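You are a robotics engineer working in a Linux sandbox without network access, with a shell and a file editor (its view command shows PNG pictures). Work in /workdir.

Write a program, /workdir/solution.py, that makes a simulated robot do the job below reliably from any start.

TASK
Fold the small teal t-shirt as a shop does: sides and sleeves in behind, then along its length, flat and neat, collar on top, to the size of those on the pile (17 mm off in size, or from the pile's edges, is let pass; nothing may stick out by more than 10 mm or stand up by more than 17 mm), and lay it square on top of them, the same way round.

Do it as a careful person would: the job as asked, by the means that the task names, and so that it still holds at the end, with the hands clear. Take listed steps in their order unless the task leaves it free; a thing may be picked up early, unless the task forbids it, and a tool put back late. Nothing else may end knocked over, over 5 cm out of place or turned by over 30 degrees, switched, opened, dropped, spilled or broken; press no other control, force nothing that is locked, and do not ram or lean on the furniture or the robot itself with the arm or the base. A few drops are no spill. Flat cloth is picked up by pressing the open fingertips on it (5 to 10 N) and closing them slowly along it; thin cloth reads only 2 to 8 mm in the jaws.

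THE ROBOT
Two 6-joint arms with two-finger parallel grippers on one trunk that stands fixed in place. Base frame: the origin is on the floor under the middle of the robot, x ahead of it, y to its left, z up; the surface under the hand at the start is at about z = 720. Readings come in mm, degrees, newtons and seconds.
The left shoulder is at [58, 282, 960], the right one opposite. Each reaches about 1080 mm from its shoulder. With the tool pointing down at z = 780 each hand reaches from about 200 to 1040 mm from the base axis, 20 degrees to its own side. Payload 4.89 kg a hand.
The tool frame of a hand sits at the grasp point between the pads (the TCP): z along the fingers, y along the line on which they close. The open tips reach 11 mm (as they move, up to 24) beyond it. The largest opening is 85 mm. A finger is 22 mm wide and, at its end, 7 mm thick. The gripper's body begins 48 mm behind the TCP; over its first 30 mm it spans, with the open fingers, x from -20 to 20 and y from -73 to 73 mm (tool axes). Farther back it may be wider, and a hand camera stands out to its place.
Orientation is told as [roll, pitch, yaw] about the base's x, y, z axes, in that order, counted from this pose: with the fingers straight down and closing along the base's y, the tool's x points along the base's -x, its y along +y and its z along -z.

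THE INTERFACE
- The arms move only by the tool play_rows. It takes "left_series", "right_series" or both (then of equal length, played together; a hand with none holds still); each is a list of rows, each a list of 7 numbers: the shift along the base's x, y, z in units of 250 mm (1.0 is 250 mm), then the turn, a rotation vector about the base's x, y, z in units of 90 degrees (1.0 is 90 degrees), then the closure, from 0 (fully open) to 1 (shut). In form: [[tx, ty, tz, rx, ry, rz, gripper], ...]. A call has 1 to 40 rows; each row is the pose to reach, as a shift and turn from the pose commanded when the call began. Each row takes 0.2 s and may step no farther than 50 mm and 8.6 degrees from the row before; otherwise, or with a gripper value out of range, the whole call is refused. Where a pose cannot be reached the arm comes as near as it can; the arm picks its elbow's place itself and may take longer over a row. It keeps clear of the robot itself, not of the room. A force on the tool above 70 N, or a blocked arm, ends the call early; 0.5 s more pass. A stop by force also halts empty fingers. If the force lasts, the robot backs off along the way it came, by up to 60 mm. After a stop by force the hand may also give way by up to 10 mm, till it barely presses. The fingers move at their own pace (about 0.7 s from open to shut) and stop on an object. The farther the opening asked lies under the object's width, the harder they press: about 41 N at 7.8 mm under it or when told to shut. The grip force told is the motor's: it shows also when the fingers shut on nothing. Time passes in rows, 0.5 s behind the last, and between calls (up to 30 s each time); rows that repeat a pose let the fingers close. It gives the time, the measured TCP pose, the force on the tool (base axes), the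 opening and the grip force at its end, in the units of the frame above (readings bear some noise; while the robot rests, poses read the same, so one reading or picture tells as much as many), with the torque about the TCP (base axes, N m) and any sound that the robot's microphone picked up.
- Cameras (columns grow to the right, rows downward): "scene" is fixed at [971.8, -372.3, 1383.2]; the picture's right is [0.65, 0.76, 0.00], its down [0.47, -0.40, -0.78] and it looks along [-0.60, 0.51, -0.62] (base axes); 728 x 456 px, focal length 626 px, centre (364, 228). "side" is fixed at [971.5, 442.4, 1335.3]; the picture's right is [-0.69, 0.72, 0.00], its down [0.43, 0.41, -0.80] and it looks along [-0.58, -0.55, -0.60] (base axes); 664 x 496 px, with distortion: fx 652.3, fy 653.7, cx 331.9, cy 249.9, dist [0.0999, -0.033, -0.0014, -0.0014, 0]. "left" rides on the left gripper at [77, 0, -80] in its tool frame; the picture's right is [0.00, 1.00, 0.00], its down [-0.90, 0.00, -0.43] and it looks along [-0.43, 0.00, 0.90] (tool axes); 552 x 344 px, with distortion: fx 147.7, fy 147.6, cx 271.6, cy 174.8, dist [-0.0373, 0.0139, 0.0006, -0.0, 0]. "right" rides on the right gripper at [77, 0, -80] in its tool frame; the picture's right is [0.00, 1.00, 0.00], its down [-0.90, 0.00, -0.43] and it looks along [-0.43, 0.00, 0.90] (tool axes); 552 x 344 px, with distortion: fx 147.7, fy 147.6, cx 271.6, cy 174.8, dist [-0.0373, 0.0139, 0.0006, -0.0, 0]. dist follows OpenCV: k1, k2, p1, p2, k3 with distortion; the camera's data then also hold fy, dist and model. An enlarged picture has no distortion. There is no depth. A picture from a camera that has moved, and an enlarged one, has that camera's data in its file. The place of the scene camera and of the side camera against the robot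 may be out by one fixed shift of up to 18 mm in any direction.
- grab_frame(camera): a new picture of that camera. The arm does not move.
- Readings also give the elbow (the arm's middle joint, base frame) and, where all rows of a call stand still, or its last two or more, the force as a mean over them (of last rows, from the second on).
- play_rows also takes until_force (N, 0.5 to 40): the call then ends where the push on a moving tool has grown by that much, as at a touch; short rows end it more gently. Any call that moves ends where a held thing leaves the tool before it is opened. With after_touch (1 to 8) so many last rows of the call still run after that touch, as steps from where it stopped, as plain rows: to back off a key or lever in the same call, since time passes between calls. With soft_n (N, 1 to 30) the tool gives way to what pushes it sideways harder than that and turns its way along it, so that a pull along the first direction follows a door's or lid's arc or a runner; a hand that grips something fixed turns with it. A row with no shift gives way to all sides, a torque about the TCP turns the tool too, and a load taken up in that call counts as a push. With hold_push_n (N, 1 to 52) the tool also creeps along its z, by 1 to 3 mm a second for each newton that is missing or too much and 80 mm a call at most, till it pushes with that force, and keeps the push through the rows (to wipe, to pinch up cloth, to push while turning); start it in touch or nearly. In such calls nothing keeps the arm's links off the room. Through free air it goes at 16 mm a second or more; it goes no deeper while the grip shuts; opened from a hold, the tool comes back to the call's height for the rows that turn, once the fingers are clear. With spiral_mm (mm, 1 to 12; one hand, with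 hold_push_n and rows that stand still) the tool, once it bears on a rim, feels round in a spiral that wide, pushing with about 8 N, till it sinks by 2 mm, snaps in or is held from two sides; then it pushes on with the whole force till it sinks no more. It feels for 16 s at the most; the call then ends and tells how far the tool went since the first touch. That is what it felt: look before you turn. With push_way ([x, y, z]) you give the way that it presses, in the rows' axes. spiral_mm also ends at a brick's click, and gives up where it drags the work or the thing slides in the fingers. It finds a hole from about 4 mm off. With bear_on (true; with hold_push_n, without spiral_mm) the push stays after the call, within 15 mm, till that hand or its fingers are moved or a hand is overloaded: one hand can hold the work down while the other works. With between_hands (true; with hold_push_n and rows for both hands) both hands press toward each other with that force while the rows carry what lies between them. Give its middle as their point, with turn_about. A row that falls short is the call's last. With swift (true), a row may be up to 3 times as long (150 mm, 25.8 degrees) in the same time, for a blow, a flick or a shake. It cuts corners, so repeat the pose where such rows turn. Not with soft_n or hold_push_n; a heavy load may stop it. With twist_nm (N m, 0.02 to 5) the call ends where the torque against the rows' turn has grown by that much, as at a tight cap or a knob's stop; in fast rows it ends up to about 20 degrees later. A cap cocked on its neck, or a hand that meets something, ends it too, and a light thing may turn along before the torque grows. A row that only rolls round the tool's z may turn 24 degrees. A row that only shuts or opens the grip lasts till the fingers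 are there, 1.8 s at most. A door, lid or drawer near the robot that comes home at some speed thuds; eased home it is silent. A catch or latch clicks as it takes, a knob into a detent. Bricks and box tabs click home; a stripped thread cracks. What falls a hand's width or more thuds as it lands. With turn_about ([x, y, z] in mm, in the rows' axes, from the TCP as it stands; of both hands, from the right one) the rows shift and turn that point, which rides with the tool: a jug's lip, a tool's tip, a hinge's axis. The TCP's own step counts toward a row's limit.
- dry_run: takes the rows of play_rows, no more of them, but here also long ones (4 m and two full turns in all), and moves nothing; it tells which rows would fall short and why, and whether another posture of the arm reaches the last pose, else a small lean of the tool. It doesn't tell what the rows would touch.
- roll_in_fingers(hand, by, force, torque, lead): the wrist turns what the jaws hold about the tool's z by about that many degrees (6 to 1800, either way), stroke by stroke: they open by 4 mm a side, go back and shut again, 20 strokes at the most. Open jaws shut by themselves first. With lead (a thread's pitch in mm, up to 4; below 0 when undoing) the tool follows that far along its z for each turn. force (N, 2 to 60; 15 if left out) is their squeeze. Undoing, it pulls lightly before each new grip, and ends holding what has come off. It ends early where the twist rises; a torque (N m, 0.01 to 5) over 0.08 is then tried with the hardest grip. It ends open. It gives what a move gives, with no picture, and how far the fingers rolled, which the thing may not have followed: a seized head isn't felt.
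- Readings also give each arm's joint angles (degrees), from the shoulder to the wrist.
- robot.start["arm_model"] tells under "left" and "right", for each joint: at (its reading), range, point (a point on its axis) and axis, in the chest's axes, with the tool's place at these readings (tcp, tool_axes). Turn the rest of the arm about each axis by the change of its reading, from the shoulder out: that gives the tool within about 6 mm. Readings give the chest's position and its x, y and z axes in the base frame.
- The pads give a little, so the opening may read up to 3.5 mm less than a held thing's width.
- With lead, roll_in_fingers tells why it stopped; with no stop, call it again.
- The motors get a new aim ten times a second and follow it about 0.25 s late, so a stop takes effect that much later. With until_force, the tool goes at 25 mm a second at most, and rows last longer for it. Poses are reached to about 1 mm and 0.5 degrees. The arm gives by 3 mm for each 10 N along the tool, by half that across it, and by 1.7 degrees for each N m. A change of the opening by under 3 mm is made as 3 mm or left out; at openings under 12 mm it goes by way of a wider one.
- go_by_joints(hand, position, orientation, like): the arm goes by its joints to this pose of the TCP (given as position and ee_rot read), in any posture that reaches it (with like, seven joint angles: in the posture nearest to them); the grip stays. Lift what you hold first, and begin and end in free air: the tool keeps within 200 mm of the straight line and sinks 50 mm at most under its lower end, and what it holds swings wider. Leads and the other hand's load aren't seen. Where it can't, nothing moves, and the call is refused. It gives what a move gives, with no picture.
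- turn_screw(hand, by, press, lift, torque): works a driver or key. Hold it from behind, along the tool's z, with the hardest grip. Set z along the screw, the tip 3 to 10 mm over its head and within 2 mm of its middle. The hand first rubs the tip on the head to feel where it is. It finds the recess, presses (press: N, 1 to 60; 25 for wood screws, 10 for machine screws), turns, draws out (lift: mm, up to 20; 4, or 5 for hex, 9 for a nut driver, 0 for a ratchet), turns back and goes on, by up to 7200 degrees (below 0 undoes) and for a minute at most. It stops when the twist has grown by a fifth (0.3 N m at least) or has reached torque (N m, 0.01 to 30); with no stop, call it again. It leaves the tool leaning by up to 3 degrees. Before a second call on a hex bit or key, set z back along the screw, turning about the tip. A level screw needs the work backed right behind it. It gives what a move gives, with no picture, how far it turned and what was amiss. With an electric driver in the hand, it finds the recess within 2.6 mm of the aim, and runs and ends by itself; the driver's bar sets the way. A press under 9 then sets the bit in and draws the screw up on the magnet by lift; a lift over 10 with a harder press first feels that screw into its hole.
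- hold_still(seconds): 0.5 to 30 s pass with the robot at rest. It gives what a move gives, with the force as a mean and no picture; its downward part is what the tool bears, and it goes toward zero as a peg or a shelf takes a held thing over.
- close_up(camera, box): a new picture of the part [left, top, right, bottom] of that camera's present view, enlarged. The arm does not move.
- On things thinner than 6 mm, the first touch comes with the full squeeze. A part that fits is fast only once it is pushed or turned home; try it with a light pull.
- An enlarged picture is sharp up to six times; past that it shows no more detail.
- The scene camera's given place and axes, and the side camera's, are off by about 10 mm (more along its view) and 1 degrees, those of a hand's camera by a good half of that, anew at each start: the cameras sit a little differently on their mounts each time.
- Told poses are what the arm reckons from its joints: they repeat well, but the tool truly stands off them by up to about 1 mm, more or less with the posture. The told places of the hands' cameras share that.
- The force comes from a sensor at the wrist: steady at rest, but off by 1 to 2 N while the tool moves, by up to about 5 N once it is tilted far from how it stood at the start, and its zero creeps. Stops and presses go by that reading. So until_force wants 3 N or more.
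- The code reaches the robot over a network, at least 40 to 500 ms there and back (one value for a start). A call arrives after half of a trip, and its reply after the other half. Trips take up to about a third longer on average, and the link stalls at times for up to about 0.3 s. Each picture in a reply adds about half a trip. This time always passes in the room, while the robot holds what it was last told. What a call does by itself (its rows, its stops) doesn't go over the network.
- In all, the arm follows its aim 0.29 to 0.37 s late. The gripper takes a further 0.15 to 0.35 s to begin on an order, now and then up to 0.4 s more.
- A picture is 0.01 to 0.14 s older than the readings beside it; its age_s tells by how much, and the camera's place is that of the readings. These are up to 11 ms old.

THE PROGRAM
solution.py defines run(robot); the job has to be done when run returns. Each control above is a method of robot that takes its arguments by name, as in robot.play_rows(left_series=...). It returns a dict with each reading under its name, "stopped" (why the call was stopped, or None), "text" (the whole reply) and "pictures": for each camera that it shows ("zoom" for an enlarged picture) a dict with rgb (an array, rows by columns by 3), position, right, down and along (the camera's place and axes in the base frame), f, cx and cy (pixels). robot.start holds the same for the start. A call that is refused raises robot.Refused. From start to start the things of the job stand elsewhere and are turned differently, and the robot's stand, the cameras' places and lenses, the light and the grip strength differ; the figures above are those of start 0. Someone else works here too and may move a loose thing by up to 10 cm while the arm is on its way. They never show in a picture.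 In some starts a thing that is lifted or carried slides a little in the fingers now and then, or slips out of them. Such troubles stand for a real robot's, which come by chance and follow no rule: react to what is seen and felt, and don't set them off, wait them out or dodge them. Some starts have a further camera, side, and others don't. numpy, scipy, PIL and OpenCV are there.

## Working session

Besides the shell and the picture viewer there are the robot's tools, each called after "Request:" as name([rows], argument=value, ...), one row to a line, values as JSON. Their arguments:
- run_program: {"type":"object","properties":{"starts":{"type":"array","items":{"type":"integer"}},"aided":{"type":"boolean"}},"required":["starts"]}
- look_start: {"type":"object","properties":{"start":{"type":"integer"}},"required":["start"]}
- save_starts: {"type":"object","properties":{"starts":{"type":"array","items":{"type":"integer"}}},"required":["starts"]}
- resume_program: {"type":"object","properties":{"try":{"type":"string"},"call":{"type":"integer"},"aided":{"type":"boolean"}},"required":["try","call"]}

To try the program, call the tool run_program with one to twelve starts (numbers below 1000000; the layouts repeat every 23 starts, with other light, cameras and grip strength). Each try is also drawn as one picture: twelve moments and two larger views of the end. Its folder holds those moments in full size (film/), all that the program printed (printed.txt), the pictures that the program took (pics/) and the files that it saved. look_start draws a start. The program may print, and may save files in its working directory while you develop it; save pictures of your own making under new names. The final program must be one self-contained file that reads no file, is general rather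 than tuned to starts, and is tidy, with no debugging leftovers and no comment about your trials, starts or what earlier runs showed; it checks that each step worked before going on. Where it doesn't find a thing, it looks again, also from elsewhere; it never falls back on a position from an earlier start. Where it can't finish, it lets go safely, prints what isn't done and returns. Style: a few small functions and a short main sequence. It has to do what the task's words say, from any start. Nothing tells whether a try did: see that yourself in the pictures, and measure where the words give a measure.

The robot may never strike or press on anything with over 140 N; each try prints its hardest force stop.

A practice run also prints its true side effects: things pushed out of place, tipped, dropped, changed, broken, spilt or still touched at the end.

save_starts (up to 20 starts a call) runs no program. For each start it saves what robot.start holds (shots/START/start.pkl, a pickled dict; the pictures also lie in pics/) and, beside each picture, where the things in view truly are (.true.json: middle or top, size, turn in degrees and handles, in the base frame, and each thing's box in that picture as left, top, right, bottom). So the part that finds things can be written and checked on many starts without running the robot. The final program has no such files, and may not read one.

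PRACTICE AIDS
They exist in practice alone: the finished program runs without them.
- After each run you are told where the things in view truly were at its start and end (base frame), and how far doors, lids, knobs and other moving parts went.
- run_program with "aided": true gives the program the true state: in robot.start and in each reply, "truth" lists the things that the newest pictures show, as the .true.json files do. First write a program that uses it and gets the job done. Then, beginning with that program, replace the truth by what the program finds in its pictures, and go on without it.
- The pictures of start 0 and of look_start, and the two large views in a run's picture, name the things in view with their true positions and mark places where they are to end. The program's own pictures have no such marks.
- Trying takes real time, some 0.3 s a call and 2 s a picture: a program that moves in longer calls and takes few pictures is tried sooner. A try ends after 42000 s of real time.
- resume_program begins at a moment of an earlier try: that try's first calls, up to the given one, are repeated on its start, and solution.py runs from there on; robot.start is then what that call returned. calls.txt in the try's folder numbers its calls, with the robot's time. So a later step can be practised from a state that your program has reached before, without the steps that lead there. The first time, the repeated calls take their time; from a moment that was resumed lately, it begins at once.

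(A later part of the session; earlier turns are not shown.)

```bash
cd /workdir/dev; cat p_base.py
```

```text
"""Folds the teal t-shirt as a shop does and lays it on the pile.

The shirt is shaken out and laid face down. Its sides and sleeves are turned in, then its hem onto
the collar end. Lifted by that crease and laid from the pile's far edge, it comes to lie collar up.

All places are in a table frame: x runs from the table's front edge inward, y to the left
along that edge from the middle of the free lane, z up from the table top (mm, degrees).
A hand pose is [x, y, z of the shut fingertips, yaw, lean toward x, lean toward y, jaw gap].
"""
from collections import namedtuple
from contextlib import suppress
from functools import partial
from itertools import combinations, product, starmap

import cv2
import numpy as np
from scipy.interpolate import interp1d
from scipy.optimize import least_squares
from scipy.spatial.transform import Rotation

HANDS = ('left', 'right')
SIDE = {'left': 1, 'right': -1}
OTHER = {'left': 'right', 'right': 'left'}
TABLE_Z = 720.0
FINGER = 24.0                       # shut fingertips beyond the TCP
OPEN = 85.0
SPAN = 490.0                        # the shirt from sleeve to sleeve
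LENGTH = 439.0                      # and from hem to collar
AREA = 111500.0                     # up to the shoulders it covers at least so much when it lies without pleats
WALL_GAP = 75.0                     # between the table's right end and the wall
RIM = 13.0                          # a folded shirt's outline lies so far under its top
NUDGE = 42.0                        # the pile may be slid by so much
SPREAD = 25.0                       # the sides' folds open out by so much as the shirt is laid on the pile
TOLERANCE = 17.0
AHEAD, LEFT = np.array([1.0, 0.0]), np.array([0.0, 1.0])
FACING = {'left': -90, 'right': 90}     # yaws at which the jaws close along x, with the cameras outside

Box = namedtuple('Box', 'centre axis length width')
# A point of the cloth's edge, the way out of the cloth there, a yaw to stay near, and the fingers' lean.
Grip = namedtuple('Grip', 'edge outward yaw lean', defaults=[np.zeros(2)])
# How far inside the edge the inner finger lands, the jaw gap, the tilt that lowers the outer finger, the push,
# and the shove inward that makes up for the way the closing finger drags the cloth.
Bite = namedtuple('Bite', 'depth gap tilt force shove', defaults=[0])
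# On the crease: the fingers' sideways lean, their forward lean at the end of the lay,
# their distance from the shirt's middle, and that from the line between the hands.
Hold = namedtuple('Hold', 'slant pitch across skew', defaults=[0])
HEAP = Bite(22.5, 45, 0, 7)
LOOSE_SLEEVE = Bite(28, 40, 0, 7)
HEM = Bite(20, 32, 5, 7)
SIDE_EDGE = Bite(19, 32, 2, 7, 14)
SLEEVE = Bite(21, 32, 3, 7, 10)
STRIP = Bite(23, 35, 7, 9, 13)
CREASE = Bite(33, 41, 9, 10)


class Failed(Exception):
    """A step did not work and cannot be made good."""


class Mishap(Failed):
    """A step went wrong in a way that a fresh start may mend."""


class Slipped(Mishap):
    """The cloth left the fingers while it was carried."""


# ---------------------------------------------------------------- geometry

def unit(v):
    return np.asarray(v, float) / max(np.linalg.norm(v), 1e-9)


def perp(v):
    return np.array([-v[1], v[0]])


def heading(v):
    return np.degrees(np.arctan2(v[1], v[0]))


def toward(angle):
    return np.array([np.cos(np.radians(angle)), np.sin(np.radians(angle))])


def clearance(box, point):
    offset = np.abs(np.array([box.axis, perp(box.axis)]) @ (point - box.centre))
    return np.linalg.norm(np.maximum(0, offset - (box.length / 2, box.width / 2)))


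def extreme(points, way):
    if not len(points):
        raise Mishap('the cloth does not lie where it should')
    return points[np.argmax(points @ way)]


def pose(xy, z, yaw=0.0, lean=(0, 0), gap=0.0):
    return np.array([xy[0], xy[1], z, yaw, lean[0], lean[1], gap], float)


def jaw_yaw(axis, near):
    """The yaw nearest to `near` at which the jaws close along `axis`."""
    return (heading(axis) - near) % 180 - 90 + near


def attitude(turn):
    """The yaw and lean of a turn."""
    axes = turn.as_matrix()
    lean = -unit(axes[:2, 2]) * np.degrees(np.arccos(min(1, axes[2, 2])))
    return (Rotation.from_rotvec([-lean[1], lean[0], 0], degrees=True) * turn).as_rotvec(degrees=True)[2], lean


def tool_pose(poses):
    """TCP positions and turns of hand poses."""
    turn = (Rotation.from_rotvec(poses[:, [5, 4, 4]] * [1, -1, 0], degrees=True)
            * Rotation.from_rotvec(poses[:, [3, 3, 3]] * [0, 0, 1], degrees=True))
    axes = turn.as_matrix()
    tcp = poses[:, :3] + FINGER * axes[:, :, 2]
    tcp[:, 2] += 9 * np.abs(axes[:, 2, 0])
    return tcp, turn


# ---------------------------------------------------------------- arms

class Arms:
    """Moves both hands and takes their pictures, in the table frame."""

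    def __init__(self, robot):
        self.robot, self.reading = robot, robot.start
        self.mount = {hand: np.zeros(6) for hand in HANDS}
        self.at = {hand: pose((0, 0), 0, gap=OPEN) for hand in HANDS}
        self.origin, self.turn = np.array([0, 0, TABLE_Z]), Rotation.identity()
        self.wall = np.array([-50, -2000])      # the corner at which the wall on the right begins
        self.last_view = None
        self.shift_frame((0, 0), 0)

    def shift_frame(self, origin, angle):
        self.origin = self.origin + self.turn.apply([*origin, 0])
        self.turn = self.turn * Rotation.from_euler('z', angle, degrees=True)
        self.base = {hand: self.local([60, 420 * SIDE[hand], 960]) for hand in HANDS}
        for hand in HANDS:
            self.resync(hand)

    def local(self, point):
        return self.turn.inv().apply(np.asarray(point) - self.origin)

    def resync(self, hand):
        """Takes the hand's pose from the last reading."""
        turn = self.turn.inv() * Rotation.from_euler('xyz', self.reading[hand + '_ee_rot'], degrees=True)
        axes = turn.as_matrix()
        tip = self.local(self.reading[hand + '_position']) - FINGER * axes[:, 2]
        self.at[hand] = pose(tip, tip[2] - 9 * abs(axes[2, 0]), *attitude(turn), self.at[hand][6])

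    def joints(self, hand, poses):
        """The places of the elbow and the three wrist joints at these poses, and the arm's stretch."""
        tcp, turn = tool_pose(np.atleast_2d(poses))
        back = turn.as_matrix()[:, :, 2]
        third = tcp + 242 * back - self.base[hand]
        plane = (np.arctan2(third[:, 1], third[:, 0])
                 + SIDE[hand] * np.arcsin(np.minimum(1, 134 / np.hypot(third[:, 0], third[:, 1]))))
        ahead, across = np.c_[np.cos(plane), np.sin(plane), 0 * plane], np.c_[-np.sin(plane), np.cos(plane), 0 * plane]
        link = np.cross(across, back)
        second = third - 100 * link / np.linalg.norm(link, axis=1, keepdims=True)
        first = second + 134 * SIDE[hand] * across
        stretch = np.linalg.norm(first, axis=1)
        rise = (np.arctan2(first[:, 2], (first * ahead).sum(1))
                + np.arccos(np.clip((stretch ** 2 + 425 ** 2 - 392 ** 2) / (850 * stretch), -1, 1)))
        elbow = 425 * (np.cos(rise)[:, None] * ahead + np.outer(np.sin(rise), [0, 0, 1]))
        return np.array([elbow, first, second, third]) + self.base[hand], stretch

    def spare_reach(self, hand, poses):
        return 817 - self.joints(hand, poses)[1]

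    def room(self, hand, poses):
        """How far the arm is from the shoulders, the chest and the wall."""
        joints, stretch = self.joints(hand, poses)
        wrist = (joints[1:] - self.local([0, 0, 0])) @ self.turn.as_matrix().T
        arm = np.vstack([np.linspace(joints[0], joints[1], 9), joints[2:]])
        return np.min([stretch - 170, np.linalg.norm((joints[3] - self.base[hand])[:, :2], axis=1) - 170,
                       np.linalg.norm((joints[1:] - self.base[OTHER[hand]])[..., :2], axis=2).min(0) - 300,
                       np.maximum(wrist[..., 0] - 210, np.abs(wrist[..., 1]) - 360).min(0),
                       np.maximum(arm[..., 1] - self.wall[1], self.wall[0] - arm[..., 0]).min(0) - 74], 0)

    def roomy(self, paths):
        """The paths, with the tools' lean changed, for all alike, as little as gives the arms room."""
        changes = np.zeros((33 * 33, 7))
        changes[:, 4:6] = np.mgrid[-48:49:3, -48:49:3].reshape(2, -1).T
        best = [changes[0] * 0]
        for index in range(25, 201, 25):
            if all(self.room(hand, path[index])[0] > 0 for hand, path in paths.items()):
                best.append(best[0])
                continue
            cost = (changes ** 2 + (changes - best[-1]) ** 2 / 2).sum(1)
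            for hand, path in paths.items():
                options = path[index] + changes
                too_flat = np.linalg.norm(options[:, 4:6], axis=1) > 46
                cost += 20 * np.minimum(0, self.room(hand, options)) ** 2 + 1e4 * too_flat
            best.append(changes[np.argmin(cost)])
        change = interp1d(range(0, 201, 25), best, axis=0)(range(201))
        return {hand: self.leaned(hand, path + change) for hand, path in paths.items()}

    def shortfall(self, hand, poses, margin=11):
        """How much reach or room the arm lacks at these poses."""
        return np.max([margin - self.spare_reach(hand, poses), 1 - self.room(hand, poses), np.zeros(len(poses))], 0)

    def leaned(self, hand, poses):
        """The poses, leaning away from the arm as far as reach demands."""
        poses = np.array(poses, float, ndmin=2)
        out = poses[:, :2] - self.base[hand][:2]
        out /= np.linalg.norm(out, axis=1, keepdims=True) + 1e-9
        steepest = np.interp(poses[:, 2], [0, 220], [45, 72])
        for _ in range(180):
            short = (self.spare_reach(hand, poses) < 10) & ((poses[:, 4:6] * out).sum(1) < steepest)
            if not short.any():
                break
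            poses[short, 4:6] += 0.5 * out[short]
        return poses

    def reaches(self, hand, target):
        target = self.leaned(hand, target)
        return np.linalg.norm(target[0, 4:6]) <= 36 and self.spare_reach(hand, target)[0] > 5

    def plan(self, ways, step):
        """Rows through each hand's waypoints, within the limits of a step."""
        rows = {hand: [self.at[hand]] for hand in ways}
        for leg, limit in enumerate(np.broadcast_to(step, len(next(iter(ways.values()))))):
            if all(np.allclose(way[leg][:6], [self.at[hand], *way][leg][:6]) for hand, way in ways.items()):
                for hand, way in ways.items():      # only a row that stands quite still waits for the fingers
                    rows[hand].append(np.r_[rows[hand][-1][:6], way[leg][6]])
                continue
            fine = self.roomy({hand: np.linspace(rows[hand][-1], way[leg], 201) for hand, way in ways.items()})
            cost = np.full(200, 1e-9)
            for poses in fine.values():
                tcp, turn = tool_pose(poses)
                cost = np.max([cost, np.linalg.norm(np.diff(tcp, axis=0), axis=1) / limit,
                               np.degrees((turn[1:] * turn[:-1].inv()).magnitude()) / 7.6], axis=0)
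            total = np.r_[0, np.cumsum(cost)]
            marks = np.linspace(0, total[-1], int(np.ceil(total[-1])) + 1)[1:]
            for hand, poses in fine.items():
                rows[hand] += list(np.stack([np.interp(marks, total, column) for column in poses.T], 1))
        return {hand: np.array(poses[1:]) for hand, poses in rows.items()}

    def series(self, rows):
        arguments = {}
        for hand, poses in rows.items():
            tcp, turn = tool_pose(np.vstack([self.at[hand], poses]))
            shifts = self.turn.apply(tcp[1:] - tcp[0]) / 250
            turns = self.turn.apply((turn[1:] * turn[0].inv()).as_rotvec(degrees=True)) / 90
            arguments[hand + '_series'] = np.c_[shifts, turns, np.clip(1 - poses[:, 6] / OPEN, 0, 1)].tolist()
        return arguments

    def can_move(self, ways):
        rows = {hand: poses[:40] for hand, poses in self.plan(ways, 48).items()}
        return 'short' not in self.robot.dry_run(**self.series(rows))['text']

    def move(self, ways, step=48, **options):
        """Moves through the waypoints; False where the move was stopped or fell short."""
        rows = self.plan(ways, step)
        for first in range(0, len(next(iter(rows.values()))), 40):
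            part = {hand: poses[first:first + 40] for hand, poses in rows.items()}
            self.reading = self.robot.play_rows(**self.series(part), **options)
            self.at.update({hand: poses[-1] for hand, poses in part.items()})
            if self.reading['stopped'] or 'short' in self.reading['text']:
                for hand in part:
                    self.resync(hand)
                return False
        return True

    def shifted(self, hand, xy=(0, 0), up=0, gap=None):
        target = self.at[hand] + pose(xy, up)
        target[6] = target[6] if gap is None else gap
        return target

    def raised(self, hand, z):
        return self.shifted(hand, up=max(0, z - self.at[hand][2]))

    def holds(self, hand):
        return 0.4 < self.reading[hand + '_grip_width'] < 20

    def push(self, hand):
        return self.reading[hand + '_force'][2]

    def picture(self, hand):
        """An enlarged picture of the part of a hand camera's view that the fingers leave free."""
        lens = self.robot.start['pictures'][hand]
        box = np.array([-1.03, -1.1, 1.03, 0.19]) * lens['f'] + [lens['cx'], lens['cy']] * 2
        reply = self.robot.close_up(camera=hand, box=[int(max(0, side)) for side in box])
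        return dict(reply['pictures']['zoom'], hand=hand)

    def wide_picture(self, hand):
        return dict(self.robot.grab_frame(camera=hand)['pictures'][hand], hand=hand)

    def camera(self, picture, mount=None):
        """Place and axes (as columns) of a picture's camera, corrected for how it sits on its mount."""
        mount = self.mount[picture['hand']] if mount is None else mount
        axes = self.turn.inv().as_matrix() @ np.c_[picture['right'], picture['down'], picture['along']]
        return (self.local(picture['position']) + axes @ mount[:3],
                axes @ Rotation.from_rotvec(mount[3:], degrees=True).as_matrix())


# ---------------------------------------------------------------- seeing

def top_view(arms, picture, z, centre=(250, 0), half=(480, 640), res=2.0):
    """The picture laid onto the plane at height z: colours (black where unseen) and each pixel's place."""
    grid = np.dstack(np.meshgrid(*[np.arange(c - h, c + h, res) for c, h in zip(centre, half)], indexing='ij'))
    place, axes = arms.camera(picture)
    ray = (np.dstack([grid, np.full(grid.shape[:2], z)]) - place) @ axes
    flat = np.clip(ray[..., :2] / np.maximum(ray[..., 2:], 1), -2.3, 2.3)
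    k1, k2 = picture.get('dist', (0, 0))[:2]
    r2 = (flat ** 2).sum(2, keepdims=True)
    pixel = flat * (1 + k1 * r2 + k2 * r2 ** 2) * picture['f'] + [picture['cx'] - 0.5, picture['cy'] - 0.5]
    rgb = cv2.remap(np.maximum(picture['rgb'], 1), pixel.astype(np.float32), None, cv2.INTER_LINEAR)
    return rgb.astype(np.float32), grid


def seen(rgb, margin=3):
    return cv2.erode((rgb.min(2) >= 1).astype(np.uint8), np.ones((2 * margin + 1,) * 2)) > 0


def channels(rgb):
    return cv2.GaussianBlur(rgb, (0, 0), 0.8).transpose(2, 0, 1)


def is_teal(rgb):
    """Where the picture is teal, allowing for its colour cast and its compressed highlights."""
    red, green, blue = channels(rgb)
    grey = (red > 0.8 * green) & (red < 1.12 * green) & (green > 60) & (green < 210)
    cast = np.median(red[grey] / green[grey]) if grey.sum() > 200 else 0.95
    true_red, true_green = (np.minimum(light, 200) - 55 * np.log(1 - np.clip(light - 200, 0, 53) / 56)
                            for light in (red, green))
    return ((true_red < 0.81 * cast * true_green - 2) & (red < 0.93 * cast * green)
            & (blue > 0.75 * green) & (blue < 1.38 * green))


def blobs(mask):
    """The filled patches of a mask, largest first."""
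    mask = cv2.morphologyEx(mask.astype(np.uint8), cv2.MORPH_OPEN, np.ones((3, 3)))
    contours = cv2.findContours(mask, cv2.RETR_EXTERNAL, cv2.CHAIN_APPROX_SIMPLE)[0]
    return [cv2.drawContours(np.zeros_like(mask), [contour], 0, 1, -1) > 0
            for contour in sorted(contours, key=cv2.contourArea, reverse=True)[:6]]


def shirt_in(arms, pictures, z, **window):
    """The places, 2 mm apart, that the shirt covers (None where it is not in view), and whether all of it shows."""
    teal = covered = np.False_
    for picture in pictures:
        rgb, grid = top_view(arms, picture, z, **window)
        teal, covered = teal | is_teal(rgb) & ~covered, covered | seen(rgb)
    patches = blobs(teal)
    if not patches or patches[0].sum() < 400:
        return None, False
    return grid[patches[0]], covered[patches[0]].all()


def shirt_points(arms, picture, z=6, **window):
    return shirt_in(arms, [picture], z, **window)[0]


def shows_print(arms, picture):
    """Whether the shirt's yellow print faces up."""
    rgb, grid = top_view(arms, picture, 6)
    red, green, blue = channels(rgb)
    shirt = cv2.morphologyEx(blobs(is_teal(rgb))[0].astype(np.uint8), cv2.MORPH_CLOSE, np.ones((41, 41))) > 0
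    return ((red > 1.4 * blue) & (green > 1.3 * blue) & shirt & (grid[..., 0] > 10)).sum() > 300


def profile(points, centre, axis, stations):
    """The right and left bound of the points at these stations along an axis."""
    along, across = (points - centre) @ axis, (points - centre) @ perp(axis)
    slices = [across[np.abs(along - station) <= max(3, np.abs(along - station).min())] for station in stations]
    return np.array([(part.min() - 1, part.max() + 1) for part in slices])


def fit_box(points, axis, band=(0.15, 0.75)):
    """The box whose sides follow those of the points within a band of their length."""
    centre = points.mean(0)
    for _ in range(3):
        along = (points - centre) @ axis
        ends = np.partition(along, (6, -7))[[6, -7]]
        stations = ends[0] + np.linspace(*band, 21) * (ends[1] - ends[0])
        bounds = profile(points, centre, axis, stations)
        middle = bounds.mean(1)
        slope = np.median([(middle[j] - middle[i]) / (stations[j] - stations[i])
                           for i, j in combinations(range(21), 2)])
        offset = np.median(middle - slope * (stations - ends.mean()))
        centre, axis = centre + axis * ends.mean() + perp(axis) * offset, unit(axis + slope * perp(axis))
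    return Box(centre, axis, ends[1] - ends[0] + 3, np.median(np.diff(bounds)))


def features(arms, picture):
    """Rays (in the camera's axes), descriptors and directions of a picture's distinct spots."""
    rgb, grid = top_view(arms, picture, 15, (130, 0), (520, 640), 1.6)
    grey = np.clip(np.log(rgb.mean(2) + 12) * 90 - 240, 0, 255).astype(np.uint8)
    finder = cv2.SIFT_create(1000, contrastThreshold=0.01)
    spots, descriptors = finder.detectAndCompute(grey, seen(rgb, 7).astype(np.uint8))
    places = grid[0, 0] + (np.array([spot.pt[::-1] for spot in spots]).reshape(-1, 2) - 0.25) * 1.6
    place, axes = arms.camera(picture)
    rays = (np.c_[places, np.full(len(places), 15)] - place) @ axes
    return rays / np.linalg.norm(rays, axis=1, keepdims=True), descriptors, np.radians([spot.angle for spot in spots])


def ray_misses(camera_a, camera_b, rays_a, rays_b):
    """By how many pixels pairs of rays fail to meet."""
    a, b, baseline = rays_a @ camera_a[1].T, rays_b @ camera_b[1].T, camera_b[0] - camera_a[0]
    return 250 * np.cross(a, b) @ baseline / np.sqrt((np.cross(baseline, a) ** 2 + np.cross(baseline, b) ** 2).sum(1))


def calibrate(arms, pictures):
    """Finds how the hand cameras sit on their mounts, so that rays to the same spot meet."""
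    found = [(index, features(arms, picture)) for index, picture in enumerate(pictures)]
    pairs = []
    for (i, a), (j, b) in combinations([entry for entry in found if len(entry[1][0]) > 10], 2):
        match = np.array([(best.queryIdx, best.trainIdx) for best, second in cv2.BFMatcher().knnMatch(a[1], b[1], k=2)
                          if best.distance < 0.8 * second.distance], int).reshape(-1, 2).T
        rays = a[0][match[0]], b[0][match[1]]
        good = ((np.abs(ray_misses(arms.camera(pictures[i]), arms.camera(pictures[j]), *rays)) < 9)
                & (np.cos(a[2][match[0]] - b[2][match[1]]) > 0.95))
        pairs.append((i, j, rays[0][good], rays[1][good]))

    def residuals(mounts, scale):
        cameras = [arms.camera(p, mounts.reshape(2, 6)[HANDS.index(p['hand'])]) for p in pictures]
        miss = np.concatenate([[]] + [ray_misses(cameras[i], cameras[j], a, b) for i, j, a, b in pairs])
        return np.r_[scale * np.sign(miss) * np.sqrt(np.log1p((miss / scale) ** 2)),
                     mounts / np.tile([13, 13, 25, 1.3, 1.3, 1.3], 2)]

    mounts = np.zeros(12)
    for scale in (2, 0.4):
        mounts = least_squares(residuals, mounts, args=(scale,)).x
    arms.mount = dict(zip(HANDS, mounts.reshape(2, 6)))


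def find_edge(arms, pictures, heap):
    """The table's front edge, as the floor's straight border: its point before the heap and its normal's angle."""
    border = []
    for picture in pictures:
        rgb, grid = top_view(arms, picture, 0, heap, (600, 600), 3)
        red, green, blue = channels(rgb)
        floor = ((red > 1.15 * green) & (red > 1.45 * blue)).astype(np.uint8)
        floor = cv2.morphologyEx(floor, cv2.MORPH_OPEN, np.ones((3, 3))) > 0
        border.append(grid[floor & ~np.roll(floor, -1, 0) & seen(rgb)] + [1.5, 0] - heap)
    border = np.vstack(border)
    bins = np.arange(-500, -100, 2)
    votes = {angle: np.convolve(np.histogram(border @ toward(angle), bins)[0], [1, 2, 2, 2, 1], 'same')
             for angle in np.arange(-70, 70, 0.5)}
    angle = max(votes, key=lambda key: votes[key].max())
    if votes[angle].max() < 120:
        return None
    return heap + toward(angle) * (bins[votes[angle].argmax()] + 1), angle


def pile_points(arms, picture, z):
    """The places and colours of the pile's top shirt: the nearest coloured patch of its size on the right."""
    rgb, grid = top_view(arms, picture, z)
    colour = cv2.GaussianBlur(rgb, (0, 0), 0.8)
    tint = colour / (colour.sum(2, keepdims=True) + 3)
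    vivid = (np.ptp(colour, axis=2) > 0.45 * colour.max(2) + 3) & ~is_teal(rgb) & (grid[..., 0] > 15)
    patches = [patch for patch in blobs(vivid) if 6000 < patch.sum() < 22000 and grid[patch][:, 1].mean() < 0]
    if not patches:
        return None
    patch = max(patches, key=lambda patch: grid[patch][:, 1].mean())
    top = blobs(patch & (np.linalg.norm(tint - np.median(tint[patch], 0), axis=2) < 0.085))[0]
    if not seen(rgb)[top].all():
        return None
    return grid[top], top, rgb


def pile_box(points, top, rgb):
    """The pile's box, its axis toward the end that shows the collar's seams."""
    corners = cv2.boxPoints(cv2.minAreaRect(points.astype(np.float32)))
    axis = unit(max(corners[1] - corners[0], corners[2] - corners[1], key=np.linalg.norm))
    shade = np.log(cv2.GaussianBlur(rgb.sum(2), (0, 0), 1) + 9)
    seams = np.abs(shade - cv2.GaussianBlur(shade, (0, 0), 3))[top]
    inner = (cv2.erode(top.astype(np.uint8), np.ones((13, 13))) > 0)[top]
    along, across = (points - points.mean(0)) @ axis, (points - points.mean(0)) @ perp(axis)
    score = [seams[inner & (way * along > 30) & (np.abs(across) < 55)].mean() for way in (1, -1)]
    box = fit_box(points, axis if score[0] > score[1] else -axis)
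    return box._replace(length=box.length + 5, width=box.width + 8)     # the rounded rim lies in shade


def left_bound(arms, pictures, beyond):
    """Where, left of `beyond`, other things begin on the table; they show as sharp edges in several pictures."""
    cluttered = 0
    for picture in pictures:
        rgb, grid = top_view(arms, picture, 10, (250, 0), (225, 600))
        shade = np.log(cv2.GaussianBlur(rgb.sum(2), (0, 0), 1) + 30)
        sharp = (np.hypot(*np.gradient(shade)) > 0.09) & seen(rgb, 5)
        cluttered = cluttered + cv2.dilate(sharp.astype(np.uint8), np.ones((5, 5)))
    taken = grid[0, :, 1][(cluttered >= 2).sum(0) > 20]
    return taken[taken > beyond].min(initial=600) + 6


def table_end(arms, pictures, beyond):
    """Where, right of `beyond`, the table ends: the strongest straight step in shade that the pictures share."""
    steps = 0
    for picture in pictures:
        rgb, grid = top_view(arms, picture, 0, (250, beyond - 200), (230, 200))
        step = np.diff(np.log(cv2.GaussianBlur(rgb, (0, 0), 1.5) + 20), axis=1) * seen(rgb, 7)[:, 1:, None]
        steps = steps + np.abs(np.clip(step, -0.03, 0.03).mean(0)).sum(1)
    return grid[0, np.argmax(steps), 1]
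```

```bash
cd /workdir/dev; cat tail.py; cat mk.sh; cat mockall.sh; cat variants.py
```

```text
# ================================================================ dev only
import time, json, traceback, inspect
TUNE = {}
VARIANTS = {}
#VARIANTS#
_T0 = time.time()
_ARMS = []


def note(*a):
    with open('log.txt', 'a') as f:
        print(*a, file=f)


class Spy:
    def __init__(s, robot):
        s.r, s.start, s.Refused, s.n, s.last = robot, robot.start, robot.Refused, 0, None
        s.truth(robot.start)

    def truth(s, r):
        for t in r.get('truth', []) or []:
            if 'teal' in t['name'] and _ARMS:
                L = lambda p: np.round(_ARMS[0].local(p)).astype(int).tolist()
                line = f"      T {[L(p) for p in t.get('own_corners', [])]} neck {L(t['neck']) if 'neck' in t else None} open {t.get('lies_open')} top {t.get('top_z')}"
                if line != s.last:
                    note(line)
                s.last = line

    def __getattr__(s, name):
        def call(**k):
            r = getattr(s.r, name)(**k)
            s.n += 1
            who = '>'.join(f.function for f in inspect.stack()[1:7][::-1] if f.function not in ('g', '<lambda>', 'carried', 'laid', 'turned', 'move', 'run', '_run', 'carry', 'picture', '<module>', '<listcomp>', '<dictcomp>'))
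            if name == 'play_rows':
                a = _ARMS[0]
                keep = a.reading, dict(a.at)
                a.reading = r
                out = []
                for h in HANDS:
                    if h + '_series' in k:
                        a.resync(h)
                        out.append(f"{h[0]}{np.round(a.at[h][:6]).astype(int).tolist()} F{r[h + '_force']} w{r[h + '_grip_width']}".replace(', ', ' '))
                a.reading, a.at = keep
                note(f"{s.n} [{time.time() - _T0:.0f}s t={r['t']:.1f}] {who}", *out, (r['stopped'] or '')[:60],
                     [l[:150] for l in r['text'].split('\n') if 'short' in l] or '')
            elif name == 'dry_run':
                note(s.n, 'dry', r['text'][:130])
            else:
                note(s.n, name, k.get('camera'), who)
            s.truth(r)
            return r
        return call


_init, _run = Arms.__init__, run


def _spy_init(s, robot):
    _ARMS[:] = [s]
    _init(s, robot)


Arms.__init__ = _spy_init
_shift = Arms.shift_frame


def _spy_shift(s, *a):
    _shift(s, *a)
    note('FRAME', json.dumps([s.origin.round(1).tolist(), round(float(s.turn.as_rotvec(degrees=True)[2]), 2),
                              {h: m.round(2).tolist() for h, m in s.mount.items()}]))


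Arms.shift_frame = _spy_shift


def _tell(name):
    f = globals()[name]

    def g(*a, **k):
        r = f(*a, **k)
        with np.printoptions(precision=2, suppress=True):
            note('   =', name, str(r).replace('array', '').replace('np.float64', '')[:260])
        return r
    globals()[name] = g


for _n in ('survey', 'look_at_pile', 'hem_place', 'lies_flat', 'lies_smooth', 'hem_corners', 'seen_closely', 'table_end', 'pile_height', 'touch_down'):
    _tell(_n)


def _shot():
    r = _ARMS[0].robot
    r.grab_frame(camera='side' if 'side' in r.start['pictures'] else 'scene')


def _zoom(point, size=260):
    a = _ARMS[0]
    for cam in ('scene', 'side'):
        c = a.robot.start['pictures'].get(cam)
        if c and 'position' in c:
            d = a.turn.apply(point) + a.origin - c['position']
            u, v, w = [d @ np.array(c[k]) for k in ('right', 'down', 'along')]
            x, y, r = c['cx'] + c['f'] * u / w, c['cy'] + c['f'] * v / w, c['f'] * size / w
            H, W = c['rgb'].shape[:2]
            box = [int(max(0, x - r)), int(max(0, y - r * .8)), int(min(W, x + r)), int(min(H, y + r * .8))]
            if box[2] - box[0] > 40 and box[3] - box[1] > 40:
                try:
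                    a.robot.close_up(camera=cam, box=box)
                except Exception as e:
                    note('zoom', e)


_carry = carry


def carry(arms, ways, *a):
    _carry(arms, ways, *a)
    who = [f.function for f in inspect.stack()[1:2]]
    if 'stack' in who and arms.at['left'][2] < 150:
        p = np.mean([arms.at[h][:3] for h in ways], 0)
        _zoom(np.r_[p[:2] + (60 * (p[2] < 120), 0), max(p[2] - 110, 40)], 200)


_stack, _pat, _fold_side = stack, pat, fold_side


def print(*a):
    note('PRINT', *a)


def note(*a):
    with open('log.txt', 'a') as f:
        f.write(' '.join(map(str, a)) + '\n')


def _stereo(arms, pile, height):
    for dx, dy in ((35, 75), (35, -5), (-35, 35)):
        spot = pose(pile.centre + (dx + 15, dy), height + 200, gap=OPEN)
        view_from(arms, 'right', spot)


def fold_side(arms, side, points, pile):
    with np.printoptions(precision=3, suppress=True):
        note('   = body', side.body, side.hand, round(side.crease, 1))
    points = _fold_side(arms, side, points, pile)
    note('   = bounds', [round(side.bound(points, x)) for x in (60, 100, 140, 180, 260, side.hip)])
    return points


_choose = choose_holds


def choose_holds(*a):
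    holds, lack = _choose(*a)
    note('   = hold', round(holds['right'].slant), holds['right'].pitch, round(lack['right']), round(holds['left'].slant), holds['left'].across, round(lack['left']))
    return holds, lack


def stack(arms, packet, pile, height):
    note('   = packet', packet, pile, height)
    if not TUNE.get('one'):
        return _stack(arms, packet, pile, height)
    hold = Hold(0, 45, 0)
    pinch(arms, {'right': crease_grip(packet, 'right', hold)}, CREASE, refine=False)
    carry(arms, {'right': [crease_pose(arms, 'right', packet, along, height + up, 0, hold)
                           for along, up in [(80, 70), (30, 190), (30, 260)]]}, 35)
    _zoom(np.r_[arms.at['right'][:2], 200], 200)
    carry(arms, {'right': list(laying_way(arms, 'right', pile, height, packet.length, hold))}, [35, 35, 20] + [22] * 4)
    let_go(arms, {'right': -pile.axis}, 26)


_in_reach = strip_in_reach


def strip_in_reach(arms, points):
    points, strip = _in_reach(arms, points)
    with np.printoptions(precision=3, suppress=True):
        note('   = strip', strip)
    if TUNE.get('press'):
        stations = np.array([25, 62, 100, 140, 180]) - strip.length / 2
        bounds = profile(points, strip.centre, strip.axis, stations)
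        ways = {hand: [pose(strip.centre + strip.axis * along + perp(strip.axis) * (bound[k] + side * 13), 0,
                            heading(-strip.axis) + FACING[hand], perp(strip.axis) * side * 9, 12)
                       for along, bound in zip(stations, bounds)] for k, (hand, side) in enumerate(SIDE.items())}
        approach(arms, {hand: way[0] + pose((0, 0), 70) for hand, way in ways.items()})
        arms.move({hand: [spot + pose((0, 0), up) for spot in way for up in (36, 4, 4, 36)] for hand, way in ways.items()},
                  [48, 18, 48, 48] * 5)
        points = look(arms, strip.centre, z=8)
        strip = whole(fit_box(points, strip.axis, (0.5, 0.87)))
        with np.printoptions(precision=3, suppress=True):
            note('   = strip', strip)
    return points, strip


def pat(arms, pile, height):
    _pat(arms, pile, height)
    arms.move({h: [arms.raised(h, 200), parked(h)] for h in HANDS})
    _zoom(np.r_[pile.centre, height], 170)


def run(robot):
    key = tuple(round(x) for h in HANDS for x in robot.start[h + '_position'])
    TUNE.update(VARIANTS.get(key, {}))
    note('KEY', key, VARIANTS.get(key, {}))
    try:
        globals().get('experiment', _run)(Spy(robot))
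    except Exception:
        note(traceback.format_exc())


def resumed(robot, frame):
    """Arms for a resumed try."""
    robot.start = dict(robot.start, pictures={h: dict(f=147.7, cx=271.6, cy=174.8) for h in HANDS + ('side',)})
    arms = Arms(robot)
    arms.mount = {h: np.array(m) for h, m in frame[2].items()}
    arms.shift_frame(frame[0][:2], frame[1])
    for h in HANDS:
        w = robot.start[h + '_grip_width']
        arms.at[h][6] = 0 if w < 15 else min(w, OPEN)
    return arms
#!/bin/bash
cd /workdir/dev; python3 - $1 <<'P'
import pickle,os,sys
V={}
if os.path.exists('variants.py'): exec(open('variants.py').read())
K={}
for n,v in V.items():
    s=pickle.load(open(f'/workdir/shots/{n}/start.pkl','rb')); k=tuple(round(x) for h in('left','right') for x in s[h+'_position']); assert k not in K,n; K[k]=v
open('../solution.py','w').write(open('p_base.py').read()+open('p_act.py').read()+open('tail.py').read().replace('#VARIANTS#','VARIANTS = %r'%K)+(open(sys.argv[1]).read() if sys.argv[1:] else ''))
P
python3 -m py_compile ../solution.py && echo built
#!/bin/bash
cd /workdir/dev
one(){ python3 - $1 <<'P'
import sys,os
n=sys.argv[1]
sys.path.insert(0,'/workdir/dev')
src=open('/workdir/dev/mock2.py').read().replace("os.chdir('/tmp')","os.makedirs('/tmp/mk%s',exist_ok=True); os.chdir('/tmp/mk%s')"%(n,n))
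exec(compile(src,'mock2','exec'),{'__name__':'__main__'})
P
}
export -f one
echo "$@" | tr ' ' '\n' | OMP_NUM_THREADS=1 xargs -P2 -I{} bash -c 'one {} > /tmp/mock_{}.txt 2>&1'
for s in "$@"; do cat /tmp/mock_$s.txt; done
V={}
```

```bash
cd /workdir/dev; sed -n 270,385p p_act.py
```

```text
    return min([place for place in places if strain(arms, *place) < 125], key=drawback, default=max(places))


def open_hem(points, outward):
    corners = hem_corners(points, outward)
    if not corners:
        raise Mishap('the hem does not lie open')
    return corners


def lay_by_hem(arms, points, way, goal):
    """Takes the hem, which faces this way, by its corners and lays the shirt out again, collar near."""
    corners = open_hem(points, way)
    along = unit(corners['left'] - corners['right'])
    outward = -perp(along) * way[0]
    pinch(arms, {hand: Grip(corners[hand] - along * SIDE[hand] * 16, outward, FACING[hand]) for hand in HANDS}, HEM)
    lay_out(arms, 260, goal, FACING)


def turn_by_hem(arms, points, goal):
    """Takes each near hem corner with the opposite hand and lays the shirt out again, collar near, same face up."""
    corners = open_hem(points, -AHEAD)
    outward = perp(unit(corners['left'] - corners['right']))
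    first = max(HANDS, key=lambda hand: arms.spare_reach(hand, pose(corners[hand] + AHEAD * 230, 0))[0])
    second, side = OTHER[first], SIDE[first]
    inward = perp(outward) * -side
    leans = {hand: LEFT * -15 * SIDE[hand] for hand in HANDS}       # these keep the wrists apart
    pinch(arms, {first: Grip(corners[second] + inward * 16, outward, FACING[first])}, HEM)
    yaw, bearing = arms.at[first][3], heading(-inward)
    carry(arms, {first: [pose(corners[first] + toward(bearing + turn) * radius, z, yaw + turn, leans[first])
                         for turn, radius, z in [(12 * side, 265, 70), (45 * side, 230, 130), (85 * side, 230, 120)]]})
    near = shirt_points(arms, view_from(arms, second, pose(corners[first], 150, FACING[first], leans[second], 32)),
                        centre=corners[first], half=(90, 90), res=1.0)
    corner = corners[first] if near is None else extreme(near, outward + inward * 0.6)
    pinch(arms, {second: Grip(corner - inward * 16, outward, FACING[first], leans[second])}, HEM)
    middle = (arms.at[first][:2] + arms.at[second][:2]) / 2
    carry(arms, {hand: [pose(middle + toward(side * angle) * radius, z, side * yaw, leans[hand] * (1 - angle / 90))
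                        for angle, z, yaw in [(0, 200, first_yaw), (45, 380, 45), (90, 450, 90)]]
                 for hand, radius, first_yaw in [(first, 115, 0), (second, -115, -40)]})
    lay_out(arms, 260, goal, dict.fromkeys(HANDS, FACING[second]))


def whole(box):
    """The shirt's box, made up by what of its collar end hangs over the table's edge."""
    hidden = np.clip(LENGTH - box.length, 0, 90) * ((box.centre + box.axis * box.length / 2)[0] < -10)
    return box._replace(centre=box.centre + box.axis * hidden / 2, length=box.length + hidden)


def body_box(points):
    """The flat shirt's box, its axis from the middle of the hem end to the middle of the collar, where that shows."""
    box = fit_box(points, -AHEAD, (0.1, 0.5))
    stations = np.array([-0.3 * box.length, box.length / 2 - 20])
    middle = profile(points, box.centre, box.axis, stations).mean(1)
    slope = np.diff(middle)[0] / np.diff(stations)[0] * (box.length > LENGTH - 15)
    return whole(box._replace(centre=box.centre + perp(box.axis) * (middle[0] - slope * stations[0]),
                              axis=unit(box.axis + slope * perp(box.axis))))


def lies_flat(points):
    """Whether the outline is that of a spread t-shirt with the collar near."""
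    body = body_box(points)
    bounds = profile(points, body.centre, body.axis, np.array([-0.4, -0.1, 0.22, 0.48]) * body.length)
    hem, waist, sleeves, collar = np.diff(bounds)[:, 0]
    return body.axis[0] < -0.97 and 420 < body.length < 465 and min(hem, waist) > 270 and sleeves > 315 and collar < 180


def lies_smooth(points):
    """Whether the flat shirt has no pleats and both its sleeves stand well out."""
    body = body_box(points)
    along, across = (points - body.centre) @ body.axis + body.length / 2, (points - body.centre) @ perp(body.axis)
    area = 4 * ((np.abs(across) < 160) & (along < 370)).sum()
    hem = np.ptp(profile(points, body.centre, body.axis, [-0.4 * body.length]))
    return area > AREA and hem > 301 and min(across.max(), -across.min()) > 172


def spread(arms, heap, pile):
    """Brings the shirt to lie flat and face down, collar near; returns its points."""
    goal = hem_place(arms, pile)
    open_up(arms, look(arms, heap, z=8, height=330), goal[1] / 2)
    points = look(arms, (190, goal[1] / 2))
    if shows_print(arms, arms.last_view):
        lay_by_hem(arms, points, -AHEAD, goal)
    else:
        turn_by_hem(arms, points, goal)
    for tries_left in (2, 1, 0):
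        points = look(arms, (goal[0] - 200, goal[1]))
        if shows_print(arms, arms.last_view):
            raise Mishap('the shirt lies face up')
        if lies_flat(points) and (lies_smooth(points) or not tries_left):
            return points
        if tries_left:
            lay_by_hem(arms, points, AHEAD, goal)
    raise Mishap('the shirt does not lie flat')


# ---------------------------------------------------------------- folding

class Side:
    """One hand's half of the flat shirt. Places on it are so far from the collar's end and so far out."""

    def __init__(self, flat, hand, crease):
        self.flat, self.hand, self.crease, self.body = flat, hand, crease, body_box(flat)
        self.collar = self.body.centre + self.body.axis * self.body.length / 2
        self.outward = -perp(self.body.axis) * SIDE[hand]
        self.hip = self.body.length - 55

    def place(self, station, out):
        return self.collar - self.body.axis * station + self.outward * out

    def station(self, points):
        return (self.collar - points) @ self.body.axis

    def bound(self, points, station):
        """How far out the cloth reaches at this station."""
        bounds = profile(points, self.collar, self.body.axis, np.arange(-15, 16, 5) - station)
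        return abs(np.median(bounds[:, HANDS.index(self.hand)]))
```

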